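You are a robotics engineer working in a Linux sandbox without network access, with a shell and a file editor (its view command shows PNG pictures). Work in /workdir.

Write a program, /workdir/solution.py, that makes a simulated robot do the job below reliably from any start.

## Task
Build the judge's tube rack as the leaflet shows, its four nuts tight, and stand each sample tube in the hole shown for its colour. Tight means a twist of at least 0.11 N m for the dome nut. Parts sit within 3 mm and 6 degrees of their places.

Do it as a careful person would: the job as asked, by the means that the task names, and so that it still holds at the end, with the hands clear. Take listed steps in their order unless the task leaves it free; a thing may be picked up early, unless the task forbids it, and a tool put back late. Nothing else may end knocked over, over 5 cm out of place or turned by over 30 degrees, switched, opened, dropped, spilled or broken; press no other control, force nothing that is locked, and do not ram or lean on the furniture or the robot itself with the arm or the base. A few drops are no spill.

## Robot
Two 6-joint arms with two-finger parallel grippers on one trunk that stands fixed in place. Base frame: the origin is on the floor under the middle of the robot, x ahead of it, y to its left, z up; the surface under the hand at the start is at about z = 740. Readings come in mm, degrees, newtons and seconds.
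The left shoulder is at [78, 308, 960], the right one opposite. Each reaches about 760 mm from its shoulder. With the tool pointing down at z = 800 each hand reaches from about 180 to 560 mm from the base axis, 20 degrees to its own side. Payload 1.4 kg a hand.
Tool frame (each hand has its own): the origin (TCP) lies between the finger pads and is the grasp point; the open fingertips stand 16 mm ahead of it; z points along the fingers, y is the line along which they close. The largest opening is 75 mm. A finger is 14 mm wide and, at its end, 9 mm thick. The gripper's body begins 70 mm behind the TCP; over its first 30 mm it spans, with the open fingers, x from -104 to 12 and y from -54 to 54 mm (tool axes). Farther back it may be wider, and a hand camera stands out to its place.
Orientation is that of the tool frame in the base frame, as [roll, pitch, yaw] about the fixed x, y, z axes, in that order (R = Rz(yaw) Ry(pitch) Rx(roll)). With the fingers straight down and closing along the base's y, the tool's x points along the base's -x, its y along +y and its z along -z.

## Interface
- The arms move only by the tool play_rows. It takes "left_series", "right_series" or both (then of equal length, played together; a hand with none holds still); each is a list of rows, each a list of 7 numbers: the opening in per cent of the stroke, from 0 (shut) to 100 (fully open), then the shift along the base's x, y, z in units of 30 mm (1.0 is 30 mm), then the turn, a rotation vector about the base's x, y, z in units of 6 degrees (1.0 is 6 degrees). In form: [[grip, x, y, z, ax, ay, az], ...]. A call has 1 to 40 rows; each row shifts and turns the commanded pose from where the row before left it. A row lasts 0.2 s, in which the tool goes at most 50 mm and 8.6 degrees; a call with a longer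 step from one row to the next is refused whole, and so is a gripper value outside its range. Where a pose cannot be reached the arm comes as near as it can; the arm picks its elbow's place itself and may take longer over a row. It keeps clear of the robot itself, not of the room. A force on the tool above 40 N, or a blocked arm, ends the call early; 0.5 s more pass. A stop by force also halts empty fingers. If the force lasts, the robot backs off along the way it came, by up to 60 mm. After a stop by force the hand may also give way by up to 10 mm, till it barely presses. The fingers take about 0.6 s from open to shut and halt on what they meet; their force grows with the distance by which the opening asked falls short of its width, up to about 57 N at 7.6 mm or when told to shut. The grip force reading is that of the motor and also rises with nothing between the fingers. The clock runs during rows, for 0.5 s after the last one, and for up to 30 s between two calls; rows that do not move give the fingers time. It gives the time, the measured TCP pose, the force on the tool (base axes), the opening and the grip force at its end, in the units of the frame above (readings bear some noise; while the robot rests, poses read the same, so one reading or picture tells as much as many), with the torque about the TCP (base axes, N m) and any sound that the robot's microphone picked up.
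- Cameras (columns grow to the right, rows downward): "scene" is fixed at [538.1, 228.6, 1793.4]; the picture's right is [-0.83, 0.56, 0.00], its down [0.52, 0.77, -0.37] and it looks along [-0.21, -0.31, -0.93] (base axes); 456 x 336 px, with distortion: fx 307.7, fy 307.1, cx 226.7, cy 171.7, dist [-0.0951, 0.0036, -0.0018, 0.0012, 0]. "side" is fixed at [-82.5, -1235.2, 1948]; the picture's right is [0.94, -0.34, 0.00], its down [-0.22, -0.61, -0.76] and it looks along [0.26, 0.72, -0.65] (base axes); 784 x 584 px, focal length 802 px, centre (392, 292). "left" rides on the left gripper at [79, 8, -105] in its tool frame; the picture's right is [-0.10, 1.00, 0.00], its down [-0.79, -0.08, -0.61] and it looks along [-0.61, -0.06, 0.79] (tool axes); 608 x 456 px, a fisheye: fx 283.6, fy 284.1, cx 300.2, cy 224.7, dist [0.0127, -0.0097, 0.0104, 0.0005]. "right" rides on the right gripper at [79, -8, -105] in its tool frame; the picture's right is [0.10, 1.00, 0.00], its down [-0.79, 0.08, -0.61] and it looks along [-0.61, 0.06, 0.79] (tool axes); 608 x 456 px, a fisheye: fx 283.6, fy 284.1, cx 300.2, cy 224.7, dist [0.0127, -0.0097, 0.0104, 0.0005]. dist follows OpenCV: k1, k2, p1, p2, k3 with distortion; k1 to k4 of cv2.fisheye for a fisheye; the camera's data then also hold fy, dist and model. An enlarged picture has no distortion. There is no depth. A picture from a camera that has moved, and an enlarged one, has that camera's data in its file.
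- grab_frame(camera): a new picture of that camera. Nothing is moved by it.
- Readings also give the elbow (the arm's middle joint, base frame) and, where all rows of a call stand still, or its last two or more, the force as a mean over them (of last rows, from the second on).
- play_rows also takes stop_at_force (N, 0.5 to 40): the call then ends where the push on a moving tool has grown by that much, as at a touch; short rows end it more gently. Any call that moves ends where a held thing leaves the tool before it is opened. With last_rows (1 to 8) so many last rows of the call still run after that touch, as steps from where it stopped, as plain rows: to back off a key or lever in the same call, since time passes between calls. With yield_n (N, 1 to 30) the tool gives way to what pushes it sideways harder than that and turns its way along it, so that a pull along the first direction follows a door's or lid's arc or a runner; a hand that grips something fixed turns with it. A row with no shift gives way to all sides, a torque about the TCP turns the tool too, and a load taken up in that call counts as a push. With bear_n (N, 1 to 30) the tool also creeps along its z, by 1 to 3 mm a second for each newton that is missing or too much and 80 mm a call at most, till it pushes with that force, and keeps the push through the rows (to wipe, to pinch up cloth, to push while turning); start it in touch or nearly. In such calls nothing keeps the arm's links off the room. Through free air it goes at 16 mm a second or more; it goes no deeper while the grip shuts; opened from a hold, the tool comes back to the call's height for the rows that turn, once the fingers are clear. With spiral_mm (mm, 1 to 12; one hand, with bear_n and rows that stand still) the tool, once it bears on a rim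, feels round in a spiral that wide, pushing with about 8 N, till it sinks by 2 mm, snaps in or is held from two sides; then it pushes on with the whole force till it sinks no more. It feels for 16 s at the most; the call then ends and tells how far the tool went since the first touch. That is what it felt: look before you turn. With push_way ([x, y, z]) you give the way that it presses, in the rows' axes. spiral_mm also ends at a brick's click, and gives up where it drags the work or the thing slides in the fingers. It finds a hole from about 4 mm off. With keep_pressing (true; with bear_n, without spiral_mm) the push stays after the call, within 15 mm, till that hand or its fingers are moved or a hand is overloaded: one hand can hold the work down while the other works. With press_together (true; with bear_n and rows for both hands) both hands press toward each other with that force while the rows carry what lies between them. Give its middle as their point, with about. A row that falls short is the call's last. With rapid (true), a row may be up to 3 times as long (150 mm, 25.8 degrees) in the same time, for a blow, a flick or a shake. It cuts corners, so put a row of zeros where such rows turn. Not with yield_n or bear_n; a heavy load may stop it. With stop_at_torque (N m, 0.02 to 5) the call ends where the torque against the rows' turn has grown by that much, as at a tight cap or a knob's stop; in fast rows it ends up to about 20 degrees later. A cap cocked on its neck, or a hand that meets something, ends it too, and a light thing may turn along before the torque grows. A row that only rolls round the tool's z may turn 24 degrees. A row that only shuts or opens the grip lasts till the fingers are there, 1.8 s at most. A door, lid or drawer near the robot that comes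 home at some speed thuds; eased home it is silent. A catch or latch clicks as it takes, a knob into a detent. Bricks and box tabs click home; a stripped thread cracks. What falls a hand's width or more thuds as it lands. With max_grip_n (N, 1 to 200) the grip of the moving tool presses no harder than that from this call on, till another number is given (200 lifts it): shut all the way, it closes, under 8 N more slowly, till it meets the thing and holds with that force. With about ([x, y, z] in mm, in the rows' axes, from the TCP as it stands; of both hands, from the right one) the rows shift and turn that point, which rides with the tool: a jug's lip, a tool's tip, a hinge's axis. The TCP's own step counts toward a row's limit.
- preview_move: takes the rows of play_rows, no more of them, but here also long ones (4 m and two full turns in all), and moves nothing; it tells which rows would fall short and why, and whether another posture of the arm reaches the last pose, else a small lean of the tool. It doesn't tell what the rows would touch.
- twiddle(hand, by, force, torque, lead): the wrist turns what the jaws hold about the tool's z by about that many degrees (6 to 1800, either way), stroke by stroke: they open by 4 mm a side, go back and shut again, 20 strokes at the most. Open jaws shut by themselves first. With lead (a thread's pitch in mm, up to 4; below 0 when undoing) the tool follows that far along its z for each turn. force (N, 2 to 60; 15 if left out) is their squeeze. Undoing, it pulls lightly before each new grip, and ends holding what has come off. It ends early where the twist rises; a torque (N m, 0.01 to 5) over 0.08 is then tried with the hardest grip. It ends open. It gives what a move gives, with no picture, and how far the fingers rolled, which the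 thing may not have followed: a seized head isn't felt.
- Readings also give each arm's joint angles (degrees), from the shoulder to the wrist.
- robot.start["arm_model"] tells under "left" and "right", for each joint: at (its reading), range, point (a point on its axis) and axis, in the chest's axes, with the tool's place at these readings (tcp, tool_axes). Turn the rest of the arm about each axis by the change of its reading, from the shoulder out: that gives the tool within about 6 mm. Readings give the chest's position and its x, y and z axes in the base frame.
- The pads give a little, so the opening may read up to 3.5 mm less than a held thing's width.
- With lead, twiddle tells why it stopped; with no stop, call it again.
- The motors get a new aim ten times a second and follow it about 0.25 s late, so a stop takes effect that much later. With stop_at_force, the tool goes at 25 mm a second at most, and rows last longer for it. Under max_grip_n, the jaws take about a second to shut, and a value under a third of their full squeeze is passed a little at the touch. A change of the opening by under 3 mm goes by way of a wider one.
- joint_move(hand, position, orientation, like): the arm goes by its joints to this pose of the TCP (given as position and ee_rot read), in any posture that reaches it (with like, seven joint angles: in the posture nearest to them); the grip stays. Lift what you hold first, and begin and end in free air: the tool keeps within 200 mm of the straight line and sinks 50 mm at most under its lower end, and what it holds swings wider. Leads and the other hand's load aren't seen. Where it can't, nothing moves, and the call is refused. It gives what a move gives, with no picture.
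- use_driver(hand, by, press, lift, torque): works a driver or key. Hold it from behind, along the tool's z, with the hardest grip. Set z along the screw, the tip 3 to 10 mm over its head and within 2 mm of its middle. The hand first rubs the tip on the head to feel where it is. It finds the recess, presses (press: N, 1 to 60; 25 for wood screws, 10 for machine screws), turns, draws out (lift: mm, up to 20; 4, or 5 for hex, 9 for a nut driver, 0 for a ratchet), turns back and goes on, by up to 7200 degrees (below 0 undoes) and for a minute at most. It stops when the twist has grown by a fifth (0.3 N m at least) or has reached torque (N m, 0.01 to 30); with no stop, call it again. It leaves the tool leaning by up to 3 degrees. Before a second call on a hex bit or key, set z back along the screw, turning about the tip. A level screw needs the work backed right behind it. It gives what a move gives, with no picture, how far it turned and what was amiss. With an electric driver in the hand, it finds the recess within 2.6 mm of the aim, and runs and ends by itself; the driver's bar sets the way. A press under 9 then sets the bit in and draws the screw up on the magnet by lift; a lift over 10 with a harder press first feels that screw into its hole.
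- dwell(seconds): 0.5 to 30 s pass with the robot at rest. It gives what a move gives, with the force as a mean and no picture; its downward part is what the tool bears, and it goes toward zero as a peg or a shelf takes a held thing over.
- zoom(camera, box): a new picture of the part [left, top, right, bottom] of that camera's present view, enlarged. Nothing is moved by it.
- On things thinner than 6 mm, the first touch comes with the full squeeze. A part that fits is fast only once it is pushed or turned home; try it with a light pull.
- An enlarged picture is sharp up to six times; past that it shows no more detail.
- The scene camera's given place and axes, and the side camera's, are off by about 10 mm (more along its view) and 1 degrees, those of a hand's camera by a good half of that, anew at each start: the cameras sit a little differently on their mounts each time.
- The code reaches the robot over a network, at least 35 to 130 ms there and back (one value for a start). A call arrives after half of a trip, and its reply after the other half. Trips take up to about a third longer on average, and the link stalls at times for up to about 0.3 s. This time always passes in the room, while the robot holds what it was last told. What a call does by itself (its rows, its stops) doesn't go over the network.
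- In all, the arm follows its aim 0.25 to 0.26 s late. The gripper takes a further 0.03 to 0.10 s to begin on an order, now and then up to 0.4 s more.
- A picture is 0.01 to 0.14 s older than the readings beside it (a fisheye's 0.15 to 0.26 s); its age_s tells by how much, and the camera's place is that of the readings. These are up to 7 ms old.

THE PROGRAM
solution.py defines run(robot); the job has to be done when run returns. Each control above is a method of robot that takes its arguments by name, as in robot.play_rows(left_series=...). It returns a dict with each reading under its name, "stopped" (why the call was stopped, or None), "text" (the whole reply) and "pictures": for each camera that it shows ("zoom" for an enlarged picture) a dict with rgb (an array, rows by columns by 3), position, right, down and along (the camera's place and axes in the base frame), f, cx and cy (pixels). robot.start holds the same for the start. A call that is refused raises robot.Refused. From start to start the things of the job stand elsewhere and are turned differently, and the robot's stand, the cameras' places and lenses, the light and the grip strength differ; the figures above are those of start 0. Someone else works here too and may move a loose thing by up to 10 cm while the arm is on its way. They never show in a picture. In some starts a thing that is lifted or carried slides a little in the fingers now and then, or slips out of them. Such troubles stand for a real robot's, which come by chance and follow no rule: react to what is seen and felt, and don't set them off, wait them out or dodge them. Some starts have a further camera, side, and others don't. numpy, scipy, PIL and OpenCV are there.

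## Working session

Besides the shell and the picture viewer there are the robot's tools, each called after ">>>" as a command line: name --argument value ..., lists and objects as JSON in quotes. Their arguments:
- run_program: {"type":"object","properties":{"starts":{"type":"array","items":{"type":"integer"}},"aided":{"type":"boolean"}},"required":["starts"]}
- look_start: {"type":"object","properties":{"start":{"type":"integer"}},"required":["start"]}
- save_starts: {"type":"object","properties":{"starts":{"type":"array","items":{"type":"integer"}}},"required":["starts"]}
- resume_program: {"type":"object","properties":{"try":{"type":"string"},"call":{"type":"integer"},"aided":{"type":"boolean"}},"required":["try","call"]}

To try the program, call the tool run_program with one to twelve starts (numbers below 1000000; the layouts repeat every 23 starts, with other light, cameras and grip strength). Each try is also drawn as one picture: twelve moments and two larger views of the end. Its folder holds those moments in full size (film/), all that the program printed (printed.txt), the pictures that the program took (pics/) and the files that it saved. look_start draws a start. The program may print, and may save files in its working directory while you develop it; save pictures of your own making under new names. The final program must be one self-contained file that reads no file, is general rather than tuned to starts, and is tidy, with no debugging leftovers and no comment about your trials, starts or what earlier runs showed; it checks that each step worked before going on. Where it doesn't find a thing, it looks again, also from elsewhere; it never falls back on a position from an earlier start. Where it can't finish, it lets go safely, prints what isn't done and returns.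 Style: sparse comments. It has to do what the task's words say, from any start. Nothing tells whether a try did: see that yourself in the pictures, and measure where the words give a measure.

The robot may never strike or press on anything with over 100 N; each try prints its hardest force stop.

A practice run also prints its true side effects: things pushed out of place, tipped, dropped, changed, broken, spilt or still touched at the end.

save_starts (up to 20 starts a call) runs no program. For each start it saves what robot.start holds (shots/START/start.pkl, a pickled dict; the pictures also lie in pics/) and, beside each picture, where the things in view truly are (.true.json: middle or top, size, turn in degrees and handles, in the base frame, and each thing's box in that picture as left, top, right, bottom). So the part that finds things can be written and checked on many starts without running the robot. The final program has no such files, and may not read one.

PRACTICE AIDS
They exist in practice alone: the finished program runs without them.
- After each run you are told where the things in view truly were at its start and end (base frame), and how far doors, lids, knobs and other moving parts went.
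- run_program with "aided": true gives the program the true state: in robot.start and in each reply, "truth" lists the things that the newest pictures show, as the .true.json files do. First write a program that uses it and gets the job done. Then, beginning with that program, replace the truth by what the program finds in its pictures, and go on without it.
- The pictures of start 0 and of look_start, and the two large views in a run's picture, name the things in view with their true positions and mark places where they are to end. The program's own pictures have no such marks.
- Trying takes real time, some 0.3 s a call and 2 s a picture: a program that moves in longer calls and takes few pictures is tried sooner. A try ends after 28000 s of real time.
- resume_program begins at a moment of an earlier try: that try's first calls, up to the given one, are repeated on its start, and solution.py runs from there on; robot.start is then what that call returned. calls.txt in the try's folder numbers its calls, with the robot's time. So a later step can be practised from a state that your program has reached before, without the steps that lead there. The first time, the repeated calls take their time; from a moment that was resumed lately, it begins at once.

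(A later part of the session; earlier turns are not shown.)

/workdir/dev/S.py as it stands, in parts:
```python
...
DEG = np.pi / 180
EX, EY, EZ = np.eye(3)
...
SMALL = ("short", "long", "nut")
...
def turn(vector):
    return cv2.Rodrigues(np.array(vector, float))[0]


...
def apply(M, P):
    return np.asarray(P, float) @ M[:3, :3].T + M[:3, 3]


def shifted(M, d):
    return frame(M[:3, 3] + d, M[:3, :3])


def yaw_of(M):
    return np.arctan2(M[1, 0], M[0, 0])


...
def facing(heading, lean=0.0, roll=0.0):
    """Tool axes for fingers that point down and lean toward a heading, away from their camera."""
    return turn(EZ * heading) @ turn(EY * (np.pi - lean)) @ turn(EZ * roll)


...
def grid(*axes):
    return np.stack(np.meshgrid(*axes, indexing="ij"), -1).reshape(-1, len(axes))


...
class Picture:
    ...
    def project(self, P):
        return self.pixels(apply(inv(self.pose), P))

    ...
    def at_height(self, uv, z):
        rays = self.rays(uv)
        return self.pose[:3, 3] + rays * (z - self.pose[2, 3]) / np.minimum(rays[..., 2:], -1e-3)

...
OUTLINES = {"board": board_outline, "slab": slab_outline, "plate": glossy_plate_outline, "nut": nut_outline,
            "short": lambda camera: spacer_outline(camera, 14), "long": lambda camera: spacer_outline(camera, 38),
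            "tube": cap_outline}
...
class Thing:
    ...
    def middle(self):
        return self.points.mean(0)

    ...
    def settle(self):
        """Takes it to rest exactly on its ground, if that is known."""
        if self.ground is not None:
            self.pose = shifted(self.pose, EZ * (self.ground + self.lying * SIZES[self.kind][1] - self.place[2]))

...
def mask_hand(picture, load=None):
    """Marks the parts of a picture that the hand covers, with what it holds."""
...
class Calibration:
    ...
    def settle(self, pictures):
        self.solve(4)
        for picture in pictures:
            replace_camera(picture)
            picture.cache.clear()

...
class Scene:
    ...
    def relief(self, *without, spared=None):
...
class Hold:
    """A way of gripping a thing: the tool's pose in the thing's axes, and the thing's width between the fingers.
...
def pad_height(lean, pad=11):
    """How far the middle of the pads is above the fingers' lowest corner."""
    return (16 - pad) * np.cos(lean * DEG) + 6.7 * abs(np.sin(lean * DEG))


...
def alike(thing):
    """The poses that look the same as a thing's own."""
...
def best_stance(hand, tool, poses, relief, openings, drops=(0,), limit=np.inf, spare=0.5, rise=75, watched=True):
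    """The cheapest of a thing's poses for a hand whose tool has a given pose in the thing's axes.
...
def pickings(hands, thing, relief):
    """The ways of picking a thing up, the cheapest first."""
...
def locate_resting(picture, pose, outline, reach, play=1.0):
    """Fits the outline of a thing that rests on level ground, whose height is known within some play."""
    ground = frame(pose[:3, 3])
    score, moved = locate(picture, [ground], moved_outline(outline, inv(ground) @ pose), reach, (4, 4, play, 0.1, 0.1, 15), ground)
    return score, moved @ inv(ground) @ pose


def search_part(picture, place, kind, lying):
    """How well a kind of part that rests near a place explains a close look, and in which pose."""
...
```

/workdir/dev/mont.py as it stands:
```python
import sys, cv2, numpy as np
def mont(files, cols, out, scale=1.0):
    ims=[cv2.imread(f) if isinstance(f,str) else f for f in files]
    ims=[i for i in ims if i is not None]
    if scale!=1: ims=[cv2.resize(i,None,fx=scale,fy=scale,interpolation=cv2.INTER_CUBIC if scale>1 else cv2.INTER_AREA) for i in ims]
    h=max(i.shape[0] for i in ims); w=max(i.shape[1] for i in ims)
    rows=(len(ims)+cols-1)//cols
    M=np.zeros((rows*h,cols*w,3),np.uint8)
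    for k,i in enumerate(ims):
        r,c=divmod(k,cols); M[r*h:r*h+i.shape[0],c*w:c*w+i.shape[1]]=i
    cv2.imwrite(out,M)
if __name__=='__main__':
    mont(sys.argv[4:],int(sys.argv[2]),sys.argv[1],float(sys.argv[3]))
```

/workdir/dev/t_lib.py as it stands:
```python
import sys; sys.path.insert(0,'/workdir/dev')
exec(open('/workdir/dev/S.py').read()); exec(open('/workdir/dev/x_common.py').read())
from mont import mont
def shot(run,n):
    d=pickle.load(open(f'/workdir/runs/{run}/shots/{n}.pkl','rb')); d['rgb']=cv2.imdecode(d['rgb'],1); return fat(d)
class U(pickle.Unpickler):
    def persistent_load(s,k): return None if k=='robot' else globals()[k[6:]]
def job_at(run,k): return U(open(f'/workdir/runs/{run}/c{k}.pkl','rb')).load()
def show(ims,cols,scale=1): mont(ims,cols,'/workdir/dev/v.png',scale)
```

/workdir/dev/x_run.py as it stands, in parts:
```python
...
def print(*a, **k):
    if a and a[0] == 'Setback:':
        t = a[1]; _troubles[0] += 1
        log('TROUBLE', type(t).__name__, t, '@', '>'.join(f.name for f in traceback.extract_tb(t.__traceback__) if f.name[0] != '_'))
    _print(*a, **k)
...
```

```bash
cd /workdir/dev && cat > t_a.py <<'E'
from t_lib import *
job=job_at('044_start152',25); sc=job.scene
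t=[t for t in sc.loose if t.kind=='nut'][0]; t.settle(); print(t.place,yaw_of(t.pose)/DEG,'in board',apply(inv(sc.board.pose),t.place),yaw_of(sc.board.pose)/DEG,t.examined)
rel=sc.relief(t); print(len(pickings(job.hands,t,rel)))
for off in (0,3,5,-3):
  for spin in (0,30):
    for low in (1.5,3.5):
      res=[]
      for lean in (0,12,25,-15,-28):
        h=Hold(EZ*(low+pad_height(lean))+turn(EZ*spin*DEG)@EX*-off,facing(spin*DEG,lean*DEG),15,0)
        res.append('%.1f'%min(best_stance(hand,h.tool,alike(t),rel,[33,25]).cost for hand in job.hands))
      print(off,spin,low,res)
job=job_at('044_start141',7); sc=job.scene
t=min(sc.loose,key=lambda t:norm(t.place[:2]-(318,116))); p=mask_hand(shot('044_start141',41))
place=picture_place=p.at_height(p.project(np.r_[t.middle[:2],740]),740)
for kind in SMALL:
    s,pose=search_part(p,place,kind,False); print(kind,'%.2f'%s,pose[:3,3].round(1),[ '%.2f'%locate_resting(p,shifted(pose,o),OUTLINES[kind],0.3)[0] for o in grid((-1.2,0,1.2),(-1.2,0,1.2),(0,))])
E
python3 t_a.py
```

```text
[314.01 181.5  740.  ] 23.49433324661214 in board [-85.01  27.24  -8.  ] 0.6662145981136669 True
0
0 0 1.5 ['inf', 'inf', 'inf', 'inf', 'inf']
0 0 3.5 ['inf', 'inf', 'inf', 'inf', 'inf']
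0 30 1.5 ['inf', 'inf', 'inf', 'inf', 'inf']
0 30 3.5 ['inf', 'inf', 'inf', 'inf', 'inf']
3 0 1.5 ['inf', 'inf', 'inf', 'inf', 'inf']
3 0 3.5 ['inf', '3.1', 'inf', 'inf', 'inf']
3 30 1.5 ['inf', 'inf', 'inf', 'inf', 'inf']
3 30 3.5 ['inf', '1.3', '3.8', 'inf', 'inf']
5 0 1.5 ['inf', 'inf', 'inf', 'inf', 'inf']
5 0 3.5 ['inf', '1.3', '3.2', 'inf', 'inf']
5 30 1.5 ['inf', '3.1', 'inf', 'inf', 'inf']
5 30 3.5 ['inf', '1.3', 'inf', 'inf', 'inf']
-3 0 1.5 ['inf', 'inf', 'inf', 'inf', 'inf']
-3 0 3.5 ['inf', 'inf', 'inf', 'inf', 'inf']
-3 30 1.5 ['inf', 'inf', 'inf', '3.6', 'inf']
-3 30 3.5 ['inf', 'inf', 'inf', '3.6', 'inf']
short 0.60 [318.6 116.2 740.3] ['0.40', '0.50', '0.53', '0.55', '0.61', '0.72', '0.51', '0.56', '0.80']
long 0.31 [320.5 115.9 739.9] ['0.26', '0.28', '0.33', '0.27', '0.31', '0.32', '0.26', '0.27', '0.31']
nut 0.56 [320.7 117.  739.8] ['0.51', '0.49', '0.50', '0.49', '0.51', '0.51', '0.47', '0.50', '0.51']
```

```bash
cd /workdir; wc -l src/*; cat src/i_work.py
```

```text
   216 src/a_geom.py
   352 src/b_vision.py
   158 src/c_hand.py
   139 src/d_room.py
   226 src/e_calib.py
   213 src/f_find.py
   241 src/g_scene.py
   405 src/h_plan.py
   667 src/i_work.py
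   158 src/j_job.py
  2775 total


# ---------------------------------------------------------------- looking round

VIEWS = {  # x, y, z, heading, lean, roll
    "left": [(340, 140, 950, 50, -15, 20), (270, 160, 960, -15, 25, -20), (250, -50, 925, 0, 25, -5),
             (470, -90, 955, 0, 35, -30), (530, 50, 930, 10, 30, 15), (460, 80, 985, -60, 25, 0),
             (500, 180, 945, -35, 50, 30), (550, 70, 940, -60, 40, 35), (390, 320, 965, -90, -20, 25),
             (530, 440, 955, -30, 20, 15), (490, 430, 925, -45, 40, 5), (330, 460, 965, -65, 5, 15),
             (320, 460, 960, -35, 25, 30), (230, 460, 945, -20, 40, -5)],
    "right": [(470, -330, 935, 65, 35, 25), (360, -470, 950, 30, 50, -15), (440, -470, 930, 65, 15, -5),
              (470, -310, 930, 85, -20, -30), (420, -190, 940, 90, 25, -20), (510, -260, 940, 75, 40, -5),
              (510, -320, 1000, 55, 35, -35), (560, -140, 940, 65, 45, -30), (490, 40, 950, 25, 30, 30),
              (420, 40, 955, -10, 30, -35), (380, 30, 1020, 30, 25, 10), (360, 10, 935, 55, 45, 15),
              (260, 30, 945, -5, 30, -25), (270, -110, 935, 0, 30, 15)]}


def parking(hand):
    return frame((270, 470 * hand.side, 990), facing(hand.side * 30 * DEG))


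def look_round(hand, offset):
    pictures = []
    for view in VIEWS[hand.name]:
        with contextlib.suppress(Trouble):
            hand.swing([hand.joints(frame(view[:3] + offset, facing(*np.array(view[3:]) * DEG)))], still=3)
            pictures.append(hand.look())
    hand.swing([hand.joints(parking(hand))])
    return pictures


def locate_resting(picture, pose, outline, reach, play=1.0):
    """Fits the outline of a thing that rests on level ground, whose height is known within some play."""
    ground = frame(pose[:3, 3])
    score, moved = locate(picture, [ground], moved_outline(outline, inv(ground) @ pose), reach, (4, 4, play, 0.1, 0.1, 15), ground)
    return score, moved @ inv(ground) @ pose


def search_part(picture, place, kind, lying):
    """How well a kind of part that rests near a place explains a close look, and in which pose."""
    half, reach = EZ * SIZES[kind][0] / 2, 17 if lying and kind == "long" else 9
    poses = [shifted(pose, place) for pose in resting_poses(kind, lying)]
    trials = [slide(picture, [pose], OUTLINES[kind], reach, round(0.4 * picture.scale(place), 1)) for pose in poses]
    found = []
    for pose, _ in sorted(trials, key=lambda trial: -trial[1])[:3]:
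        middle = picture.at_height(picture.project(apply(pose, half)), apply(poses[0], half)[2])
        found.append(locate_resting(picture, shifted(pose, middle - apply(pose, half)), OUTLINES[kind], 1))
    if lying and kind == "nut":
        hexagon = best_of(found)[1] @ frame(EZ * 5)
        found += [locate_resting(picture, flat(hexagon[:3, 3], a * DEG) @ frame(-5 * hexagon[:3, 2], hexagon[:3, :3]), nut_outline, 2)
                  for a in range(160, 201, 10)]
    return best_of(found)


def examine_part(picture, part, scene):
    """Tells from a close look what a small part is and how it rests."""
    grounds = {scene.ground(point) for point in corners(frame(part.middle), 9, 9)}
    found = []
    for lying in (part.lying, not part.lying):
        for z, kind in itertools.product(grounds, SMALL):
            place = picture.at_height(picture.project(np.r_[part.middle[:2], scene.ground(part.middle)]), z)
            score, pose = search_part(picture, place, kind, lying)
            under = max(map(scene.ground, corners(frame(apply(pose, EZ * SIZES[kind][0] / 2)), 3, 3)))
            found.append((score + 0.06 * (kind != "short") - 0.05 * lying - 0.15 * (z != under), kind, pose, z))
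        score, kind, pose, z = best_of(found)
        if score > 0.76:
            break
    if score < 0.62:
        raise Lost("a small part is not where it was")
    part.kind, part.pose, part.ground = kind, pose, z
    part.settle()


def find_stray(picture, kind, foot, scene):
    """A small part that stands on the rack beside a rod's foot, or None."""
    _, pose = best_of(vote([picture], shifted(pose, foot), OUTLINES[kind], 22) for pose in resting_poses(kind, False))
    score, pose = locate_resting(picture, pose, OUTLINES[kind], 1)
    if score < 0.62 or norm(pose[:3, 3] - foot) < 7 or not covers_place(scene.rack.pose, 74, 29, pose[:3, 3]):
        return None
    stray = Thing(kind, pose)
    stray.ground, stray.examined = scene.ground(stray.place), True
    return stray


def examine_tube(picture, tube):
    score, pose = locate_resting(tube.channel(picture), tube.pose, tube.outline, 8, 2.5)
    if score < 0.35:
        raise Lost("a tube is not where it was")
    tube.pose = pose


def examine_slab(picture, slab):
    """Measures anew where the rack or a loose plate is. A faint match counts only close to where it was."""
    resting = flat((*slab.place[:2], BASE_TOP if slab.kind == "base" else slab.place[2]), yaw_of(slab.pose))
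    deeper = unit(slab.place - picture.pose[:3, 3])

    def search(reach, poses):
        return locate(picture, poses, slab.outline, reach, (3 * reach, 3 * reach, 3, 0.7, 0.7, reach), resting)

    found = [search(4, [shifted(resting, deeper * depth)]) for depth in (0, -4, 4, -9, 9)]
    if best_of(found)[0] < 0.68:
        found += [search(20, [shifted(resting @ flat((0, 0, 0), (a + b) * DEG), deeper * depth) for b in (-4, 0, 4)])
                  for a in (0, -12, 12) for depth in (0, -12, 12)]
    found = [(score, pose) for score, pose in found
             if score > 0.55 or score > 0.35 and np.all(np.less(apart(pose, resting), (6, 2.5 * DEG)))]
    if not found:
        raise Lost(f"the {slab.kind} is not where it was")
    slab.pose = best_of((score - 0.1 * (apart(pose, resting)[0] > 8), pose) for score, pose in found)[1]


def examine_again(picture, thing, eye):
    """Settles the place of a thing that was just seen from elsewhere, which left its distance in doubt."""
    axes = frame(thing.middle, Rotation.align_vectors([unit(thing.middle - eye)], [EZ])[0].as_matrix())
    outline = moved_outline(thing.outline, inv(axes) @ thing.pose)
    score, moved = locate(thing.channel(picture), [axes], outline, 3, (1.2, 1.2, 3, 0.3, 0.3, 0.3), axes)
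    if score < 0.2:
        raise Lost(f"a {thing.kind} is no longer where it was")
    if score > 0.55 and apart(moved, axes)[0] < 6:
        thing.pose = moved @ inv(axes) @ thing.pose


def examine_held(picture, thing, held):
    """Measures how a thing sits in the fingers, along which it may have slid. Returns its pose in the tool's axes, or None."""
    view, deeper = thing.channel(picture), unit(held[:3, 3] - picture.hand.model.mount[:3, 3])
    spread = (2, 2, 1.5, 2, 2, 1.5) if thing.kind == "plate" else (1.5, 1.5, 1.5, 1.2, 1.2, 8)
    pinched = apply(inv(held), EZ * 11)

    def search(pitch, shifts, reach):
        trials = [picture.tool @ frame(EZ * 11 + shift, turn(EY * pitch * DEG)) @ frame(-EZ * 11) @ held @ flat((0, 0, 0), a * DEG)
                  for shift in shifts for a in (0, 30)[:1 + (thing.kind == "nut")]]
        score, pose = locate(view, trials, thing.outline, reach, spread)
        pose = inv(picture.tool) @ pose
        return score * (thing.kind not in SMALL or abs(apply(pose, pinched)[1]) < 1.5), pose

    score, pose = best_of(search(0, [deeper * depth], 2) for depth in (0, -2, 2))
    if score < (0.72 if thing.kind in SMALL else 0.65) and thing.kind != "tube":
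        along = [cross(EY, deeper) * shift for shift in np.arange(-7.5, 8, 1.5)]
        other, elsewhere = best_of(search(pitch, along + deeper * depth, 0.7 if thing.kind in SMALL else 3)
                                   for pitch in range(-30, 31, 6) for depth in (-5, 0, 5))
        if other > max(score + 0.08, 0.6):
            score, pose = other, elsewhere
    return pose if score > 0.5 else None


def examine_tip(picture, tip):
    """By how much a rod's tip is off from where the rack's outline puts it."""
    score, fitted = locate(picture, [frame(tip)], tip_outline, 2.5, (1.5, 1.5, 1.5, 0.1, 0.1, 0.1), frame(tip))
    return (fitted[:3, 3] - tip) * (score > 0.5)


def examine_seat(hand, rack, part):
    """Whether a part is seen in its place on the rack, and the pose in which it is seen."""
    pose = rack.pose @ part.pose
    if part.kind == "plate":
        score, fitted = locate(mask_hand(hand.look()), [pose], part.outline, 2, (2, 2, 4, 3, 3, 1), pose)
        return score > 0.48 and abs(apply(inv(pose) @ fitted, RODS)[:, 2]).max() < 8, fitted
    picture = mask_hand(hand.zoom(apply(pose, EZ * (105 if part.kind == "tube" else SIZES[part.kind][0] / 2)), 30))
    if part.kind == "nut":
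        trials = [pose @ flat(EZ * z, a * DEG) for a in range(0, 60, 10) for z in (0.5, 2.5, 4.5)]
        score, fitted = locate(picture, trials, part.outline, 1.5, (1, 1, 1.5, 2, 2, 10))
        return score > 0.5, fitted
    score, fitted = locate(part.channel(picture), [pose], part.outline, 5 if part.kind == "tube" else 2, (2, 2, 1, 1, 1, 1), pose)
    if part.kind != "tube":
        rival, beside = vote([picture], flat(pose[:3, 3]), part.outline, 15)
        if norm(beside[:3, 3] - pose[:3, 3]) > 6.5 and locate_resting(picture, beside, part.outline, 1)[0] > score + 0.08:
            return False, beside
    return score > 0.45, fitted


# ---------------------------------------------------------------- picking and placing

def clear_above(hand, M, relief, opening, load=None, least=0):
    """The lowest pose above a given one that has room all round, or else the highest in reach."""
    found = M
    for height in range(10, 260, 10):
        cost, q = posture_cost(hand, shifted(M, EZ * height))
        if cost == np.inf:
            break
        found = shifted(M, EZ * height)
        if height >= least and clearance(hand, q, relief, opening, load, found) == MARGINS[0]:
            break
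    return found


def short_of(hand, M):
    return hand.tool[2, 3] - M[2, 3]


PECKS = [(0, 0), (1.5, 0), (-1.5, 0), (3, 0), (-3, 0),  # toward the camera, and across
         (0, 0), (0, 1.5), (0, -1.5), (2, 0), (-2, 0),
         (0, 0), (2, 2), (-2, -2), (2, -2), (-2, 2)]


class Spanner:
    """A hand that stands over a nut to turn it, between a first and a last heading."""
    SIXTH, HEIGHT = 60 * DEG, 4

    def __init__(self, hand, nut, foot, flats, first, last):
        self.hand, self.nut, self.foot, self.last = hand, nut, foot, last
        self.heading, self.lead = first - (first - flats) % self.SIXTH, np.zeros(3)

    def pose(self, heading, height=HEIGHT):
        return nut_grip(self.foot, heading, height)

    def settle(self):
        """Lowers the open fingers round the nut, and feels for the plate with them."""
        hand = self.hand
        hand.glide(self.pose(self.heading, 25))
        hand.trim(self.pose(self.heading, 25), 1.0, 2)
        off = hand.touch(self.pose(self.heading, 0))
        if off > 7.5:
            raise Trouble("the fingers met a nut on their way down")
        self.foot = self.foot + EZ * np.clip(off, -3, 5)
        hand.glide(self.pose(self.heading), 10)

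    def arc(self, opening, end, pace, push=0, **options):
        """Sets the fingers and swings to a heading, with the command pushed down beyond the nut."""
        hand = self.hand
        hand.grip = opening
        shares = eased(int(abs(end - self.heading) / (pace * DEG)) + 1)
        poses = [shifted(hand.as_read(hand.joints(self.pose(a))), self.lead - push * EZ)
                 for a in self.heading + (end - self.heading) * shares]
        stopped = hand.play([hand.aim] + poses, 1, rapid=pace > 8, **options)
        self.heading = end + wrap(yaw_of(hand.tool) - np.pi - end - 1.5) + 1.5 if stopped else end
        self.lead *= not stopped
        return stopped

    def shift(self, heading):
        """Takes a new grip on the flats that are next to a heading, inside the swing."""
        sixths = (heading - self.heading) / self.SIXTH
        return self.arc(NUT_GAP, self.heading + self.SIXTH * np.trunc(sixths + 0.02 * np.sign(sixths)), 18)

    def stroke(self):
        """Turns the nut on with a light grip. Returns why the arm stopped, if it did."""
        start, miss = self.heading, self.hand.tool[:3, 3] - self.pose(self.heading)[:3, 3]
        push = 2 if 1.5 < self.nut.turns < 7.5 else 3.5
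        stopped = self.arc(0, self.last, 8, push, max_grip_n=20, stop_at_torque=0.1)
        self.nut.turns += (start - self.heading) / (2 * np.pi)
        self.lead = np.clip(self.lead - miss / 2 * (not stopped), -6, 6)
        return stopped

    def twist(self, count):
        twists = [self.hand.twist]
        while len(twists) < count:
            self.hand.play([], 1)
            twists.append(self.hand.twist)
        return np.mean(twists)

    def tighten(self, idle):
        """Turns the nut with the hardest grip, leaning on the rack so that it stays. Returns whether the nut got tight."""
        tight, first = False, self.heading
        self.hand.fingers(0, 200, 3)
        while not tight and self.heading - 4 * DEG > max(self.last, first - 45 * DEG):
            if self.arc(0, self.heading - 4 * DEG, 6, 7):
                raise Trouble("the arm was stopped")
            tight = self.twist(1) - idle > 0.17 and self.twist(4) - idle > 0.2
        self.arc(0, self.heading + 1.5 * DEG, 6)
        return tight


class Worker:
    def __init__(self, robot):
        self.hands = [Hand(robot, name) for name in ("left", "right")]
        self.scene, self.calibration = Scene(), Calibration(self.hands)
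        self.surveys = 0
        self.hand = self.thing = self.taken = None
        self.held = self.grasped = self.gripped = None

    @property
    def load(self):
        """Points on the held thing in the tool's axes. The heavy base is given room to sag."""
        if self.thing is None:
            return None
        return apply(self.held, box_points((-82, -50, -35), (82, 37, 0), 12) if self.thing.kind == "base" else self.thing.body)

    def carry(self, stopped=None):
        """Checks that a move ran to its end, and that what the hand held is still in it."""
        if self.thing and stopped:
            self.hand.play([], 4)
        if self.thing and self.hand.opening < self.gripped / 3:
            kind, self.thing = self.thing.kind, None
            raise Lost(f"a {kind} slipped out of the fingers")
        if stopped:
            raise Trouble("the arm was stopped")

    def above(self, hand, M, least=0):
        return clear_above(hand, M, self.scene.relief(self.thing), max(hand.grip, hand.opening), self.load, least)

    def rise(self, hand, least=0):
        self.carry(hand.glide(self.above(hand, hand.tool, least)))

    def go(self, hand, M):
        stopped = travel(hand, M, self.scene.relief(self.thing), self.load)
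        self.carry(stopped or apart(hand.tool, M)[0] > (40 if self.thing is self.scene.rack else 18))
< truncated lines 307-371 >
...d.zoom(thing.middle, 38))

    def examine(self, hand, thing):
        """Measures where a thing is. Returns the place from which it was seen."""
        picture = self.picture_of(hand, thing)
        try:
            if thing.kind in SMALL:
                examine_part(picture, thing, self.scene)
            else:
                (examine_tube if thing.kind == "tube" else examine_slab)(picture, thing)
        except Lost:
            self.scene.dismiss(thing)
            raise
        thing.examined = True
        return picture.pose[:3, 3]

    def reach_for(self, plan):
        """Brings the open fingers round a thing. Returns its pose, or None if a closer look calls for another plan."""
        thing, hand, hold = plan.thing, plan.hand, plan.hold
        self.use(hand)
        hand.grip, before = plan.pick.opening, copy.copy(thing)
        over = self.above(hand, plan.pick.pose @ hold.tool, 60)
        if thing.kind == "plate":
            self.look_out(hand, thing, over)
        else:
            self.go(hand, over)
            hand.play([], 1)
        eye = self.examine(hand, thing)
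        if not thing.much_like(before):
            return None
        near = [pose for pose in alike(thing) if apart(pose, plan.pick.pose)[1] < 32 * DEG]
        pose = best_stance(hand, hold.tool, near, self.scene.relief(thing), [hand.grip]).pose
        if pose is None:
            return None
        spin, over = inv(thing.pose) @ pose, shifted(pose @ hold.tool, over[:3, 3] - (plan.pick.pose @ hold.tool)[:3, 3])
        if apart(hand.tool, over)[0] > 20:
            self.go(hand, over)
        self.carry(hand.glide(over, still=0))
        self.carry(hand.glide(shifted(pose @ hold.tool, EZ * 22), still=3))
        examine_again(self.picture_of(hand, thing), thing, eye)
        grasp = thing.pose @ spin @ hold.tool
        hand.trim(shifted(grasp, EZ * 22), 1.0)
        self.carry(hand.onward(grasp, still=2))
        hand.trim(grasp, 1.0, 1)
        if short_of(hand, grasp) > 3.8:
            raise Trouble("the fingers met something on their way down")
        return thing.pose @ spin

    def pick(self, plan):
        """Picks a thing up. Returns False if a closer look calls for another plan."""
        thing, hand, hold = plan.thing, plan.hand, plan.hold
        pose = self.reach_for(plan)
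        if pose is None:
            return False
        for _ in range(3):
            self.held = inv(hand.tool) @ pose
            if not hand.fingers(0, hold.force):
                break
            hand.glide(shifted(hand.tool, EZ))
        if not max(-3.8, -hold.width / 2) < hand.opening - hold.width < 3 + 2 * hold.rough:
            hand.fingers(plan.pick.opening)
            raise Trouble(f"the fingers missed the {thing.kind}")
        if thing.kind in SIZES:
            self.held[1, 3] = inv(hold.tool)[1, 3]
        if thing.kind in SMALL:
            resting = hand.tool @ self.held
            resting[2, 3] = thing.ground + thing.lying * SIZES[thing.kind][1]
            self.held = inv(hand.tool) @ resting
        self.thing, self.taken, self.grasped, self.gripped = thing, plan, self.held, hand.opening
        plan.pick.pose = pose
        self.scene.loose = [other for other in self.scene.loose if other is not thing]
        self.rise(hand, 20)
        return True

    def drag(self, plan):
        """Draws a far part nearer. A tall one is only tipped over, since it would be shot away by pressing."""
        thing, hand, before = plan.thing, plan.hand, copy.copy(plan.thing)
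        self.use(hand)
        hand.grip = 30
        self.go(hand, self.above(hand, plan.pick.pose, 30))
        hand.play([], 1)
        self.examine(hand, thing)
        if not thing.much_like(before):
            return
        start, pull = shifted(plan.pick.pose, thing.middle - before.middle), (plan.end.pose - plan.pick.pose)[:3, 3]
        self.go(hand, shifted(start, EZ * 30))
        hand.fingers(0, 10)
        self.carry(hand.glide(shifted(start, EZ * 10), 15, 2))
        hand.trim(shifted(start, EZ * 8), 2, 1)
        self.scene.follow(thing, np.outer((0.8, 0.45, 0.1), pull))
        self.carry(hand.line(shifted(hand.aim, -EZ * (short_of(hand, start) + 7)), 6, 2))
        if thing.kind == "long" and not thing.lying:
            self.carry(hand.line(shifted(hand.aim, EZ * (hand.reading - hand.aim)[2, 3]), 6, 1))
        self.carry(hand.line(shifted(hand.aim, pull), 8, 2))
        self.rise(hand, 50)

    def let_go(self, opening):
        self.hand.fingers(opening)
        thing, self.thing = self.thing, None
        return thing

    def picture_of_held(self):
        hand, kind = self.hand, self.thing.kind
        if kind == "plate":
            return mask_hand(hand.look())
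        along, radius = (105, 25) if kind == "tube" else (SIZES[kind][0] / 2 - 8, SIZES[kind][0] / 2 + 18)
        return mask_hand(hand.zoom(apply(hand.tool @ self.held, EZ * along), radius))

    def measure_held(self, picture):
        held = examine_held(picture, self.thing, self.held)
        if held is not None:
            self.held = held
        elif self.thing.kind != "tube" and self.thing.tries < 3:
            raise Trouble(f"the {self.thing.kind} does not sit well in the fingers")

    def depth_shift(self, seated, goal):
        """Pictures leave distances in doubt, but a part that has not slid has a known height. Returns the shift that this calls for."""
        tool, sight = seated @ inv(self.held), unit(self.held[:3, 3] - self.hand.model.mount[:3, 3])
        if goal.kind not in SMALL or norm(cross((self.held - self.grasped)[:3, 3], sight)) > 2.8:
            return np.zeros(3)
        ray, lacking = tool[:3, :3] @ sight, BASE_TOP + goal.local[2, 3] - (tool @ self.grasped)[2, 3]
        return ray * np.clip(lacking * ray[2] / (ray[2] ** 2 + 0.16), -5, 5)

    def hover(self, goal, spin, height, lookouts):
        """Brings the held thing over the rack, measuring both. Returns the pose that it is to have on its seat."""
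        hand, rack, kind = self.hand, self.scene.rack, goal.kind

        def aim():
            return shifted(goal.pose @ spin @ inv(self.held), EZ * height)

        if kind == "plate":
            self.rise(hand)
            self.look_out(hand, rack, self.above(hand, aim()), lookouts)
            lookouts.append(self.examine(hand, rack))
        if apart(hand.tool, aim())[0] > 25:
            self.go(hand, self.above(hand, aim()))
        for _ in range(3):
            self.carry(hand.glide(aim(), still=2))
            hand.trim(aim(), 1.5, 1)
            self.carry(hand.play([], 1))
            picture, off = mask_hand(hand.look()), np.zeros(3)
            if kind == "plate":
                examine_again(mask_hand(copy.copy(picture), self.load), rack, lookouts[-1])
            else:
                examine_slab(mask_hand(picture, self.load), rack)
                picture = self.picture_of_held()
            self.measure_held(picture)
            if kind in SMALL:
                off = examine_tip(mask_hand(picture, self.load), apply(rack.pose, np.r_[goal.local[:2, 3], ROD_TIP]))
            if np.all(np.less(apart(hand.tool, shifted(aim(), off)), (6, 4 * DEG))):
                break
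        seated = shifted(goal.pose @ spin, off)
        return shifted(seated, self.depth_shift(seated, goal))

    def peck(self, mouth, depth):
        """Presses down lightly past a pose of the tool. Returns how far above it the tool stays, and how far aside."""
        self.hand.trim(shifted(mouth, EZ * 3.5), 0.7)
        self.carry(self.hand.onward(shifted(mouth, -EZ * depth), 5, 3))
        return short_of(self.hand, mouth), norm((self.hand.tool - mouth)[:2, 3])

    def bottoms_out(self):
        """Whether the held thing stays up when it is pressed harder."""
        hand, aim, before = self.hand, self.hand.aim, self.hand.tool
        self.carry(hand.onward(shifted(before, -5 * EZ), 5, 3))
        sunk = -short_of(hand, before)
        self.carry(hand.line(aim, 5, 1))
        return sunk < 1.8

    def is_on(self, seated, mouth):
        """Whether a long spacer or a plate goes on down the rods when pushed farther, rather than swivel in the fingers."""
        hand = self.hand
        self.carry(hand.onward(shifted(mouth, -13 * EZ), 5, 3))
        held = examine_held(self.picture_of_held(), self.thing, self.held)
        if held is None:
            return short_of(hand, mouth) < -9
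        tilt, off = norm(held[:3, 2] - self.held[:3, 2]) / DEG, norm((hand.tool @ held - seated)[:2, 3])
        return short_of(hand, mouth) < -7.5 and (tilt < 3.5 if self.thing.kind == "plate" else tilt < 9 and off < 6)

    def seek(self, goal, spin):
        """Pecks about the held thing's way in till it enters. Returns the pose that it is to have on its seat.

        A nut enters only a little, so the height of the rod's tip is first felt with its rim.
        """
        hand, kind, pecks, lookouts = self.hand, goal.kind, itertools.cycle(PECKS), []
        nut, swivels = kind == "nut", kind in ("long", "plate")
        for side in (1, -1, 1) + (-1, 1) * swivels:
            centre, heights = self.hover(goal, spin, goal.entry + 14, lookouts), []
            across = unit(hand.tool[:3, 1] * (1, 1, 0)) * {"tube": 3, "plate": 1.5}.get(kind, 1)
            for x, y in itertools.chain([(0, 4.5 * side)] * nut, itertools.islice(pecks, 5), [(0, 0)] * nut):
                pose = shifted(centre, x * cross(EZ, across) + y * across)
                mouth = shifted(pose @ inv(self.held), EZ * goal.entry)
                height, aside = self.peck(mouth, 7 if nut else 9)
                heights.append(height)
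                if kind == "tube" and height < -5.5:
                    return centre
                entered = aside < 4.5 and (1.7 < max(heights) - height < 4.8 and self.bottoms_out() if nut else height < -5.5)
                if entered and (not swivels or self.is_on(centre, mouth)):
                    return pose
                self.carry(hand.glide(shifted(mouth, EZ * max(4, height + 3)), 10))
                if swivels and (entered or aside > 3.5):
                    break
        raise Trouble(f"the {kind} does not go in")

    def lower(self, seated):
        """Lowers the held thing till the tool has a pose, and shifts it a little where it sticks."""
        hand = self.hand
        for aside in (0, 1.5, -1.5):
            stopped = hand.onward(shifted(seated, (aside, aside, 0)), 10, 2)
            self.carry()
            if not stopped and short_of(hand, seated) < 6:
                return
            hand.glide(shifted(seated, EZ * (short_of(hand, seated) + 4)), 10)
        if self.thing.kind == "plate":
            raise Trouble("the plate sticks on the rods")

    def thread_on(self, goal, end):
        """Takes the held thing over a rod or into a hole of the rack, and lets go. If it slips, it may be there all the same."""
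        hand, rack = self.hand, self.scene.rack
        part = Thing(goal.kind, goal.local, self.thing.colour)
        try:
            pose = self.seek(goal, inv(goal.pose) @ end.pose)
            if goal.kind != "nut":
                self.lower(shifted(pose @ inv(self.held), EZ * (end.drop + 1)))
            self.let_go(end.opening)
        finally:
            if self.thing is None:
                rack.parts.append(part)
        self.rise(hand, 30)
        if part.kind == "plate":
            self.look_out(hand, rack, hand.tool)
        hand.play([], 1)
        part.examined = examine_seat(hand, rack, part)[0]

    def set_down(self, pose, drop, opening):
        """Sets the held thing down in a pose."""
        hand = self.hand
        end = shifted(pose @ inv(self.held), EZ * (drop - 0.5))
        self.go(hand, self.above(hand, end, 15))
        self.carry(hand.glide(shifted(end, EZ * 12), 15, 2))
        if self.thing.kind == "base":
            self.carry(hand.glide(end, 10, 2))
        else:
            hand.trim(shifted(end, EZ * 12), 1.5, 1)
            hand.onward(end, 6, 2)
        thing = self.let_go(opening)
        thing.pose, thing.ground = pose, None
        if thing.kind != "base":
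            self.scene.loose.append(thing)
        self.rise(hand, 50)
        if thing.kind == "plate":
            self.look_out(hand, thing, hand.tool)
        hand.play([], 1)
        self.examine(hand, thing)

    def confirm(self, part):
        """Looks at a part of the rack from elsewhere, and strikes it off if it is not there."""
        rack = self.scene.rack
        hand = self.view(apply(rack.pose, part.place + EZ * (SIZES[part.kind][0] if part.kind in SIZES else 0)))
        picture, bare = mask_hand(hand.look()), copy.copy(rack)
        bare.parts = [other for other in rack.parts if other is not part]
        try:
            examine_slab(picture, rack)
        except Lost:
            rack.examined = False
            examine_slab(picture, bare)
            rack.pose, rack.examined = bare.pose, True
        part.examined = examine_seat(hand, rack, part)[0]
        if not part.examined:
            rack.parts = bare.parts
            foot = apply(rack.pose, np.r_[part.place[:2], rack.decks[-1]])
            stray = part.kind in SMALL and find_stray(mask_hand(hand.zoom(foot, 40)), part.kind, foot, self.scene)
            if not stray:
                raise Lost(f"a {part.kind} is not in its place")
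            self.scene.loose.append(stray)

    def screw_down(self, nut):
        """Turns a nut stroke by stroke till it seats, and tightens it."""
        rack = self.scene.rack
        hand, first, last = plan_strokes(self.scene, self.hands, nut)
        if hand is None:
            raise Trouble("no hand can turn a nut")
        self.use(hand)
        hand.grip = NUT_GAP
        self.go(hand, self.above(hand, nut_grip(apply(rack.pose, nut.place), first, 4), 30))
        hand.play([], 1)
        self.examine(hand, rack)
        nut.examined, pose = examine_seat(hand, rack, nut)
        if not nut.examined:
            raise Trouble("a nut is not seen on its rod")
        spanner = Spanner(hand, nut, apply(rack.pose, nut.place), yaw_of(pose), first, last)
        spanner.settle()
        idle, stops, most = [0.03], 0, nut.turns + 9
        for _ in range(60):
            stops = stops + 1 if spanner.stroke() else 0
            if not 12 < hand.opening < 18:
                nut.examined = False
                raise Trouble("the fingers missed the nut")
            idle += [hand.twist] * (not stops)
            self.carry(spanner.shift(first))
            if stops and (nut.turns > 4.5 or stops > 2):
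                nut.tight = spanner.tighten(np.median(idle))
                self.carry(spanner.shift(spanner.heading if nut.tight else first))
            if nut.tight or nut.turns > most:
                break
        if not nut.tight:
            raise Trouble("a nut does not seat")
        self.rise(hand, 30)
        hand.play([], 1)
        self.examine(hand, rack)
```

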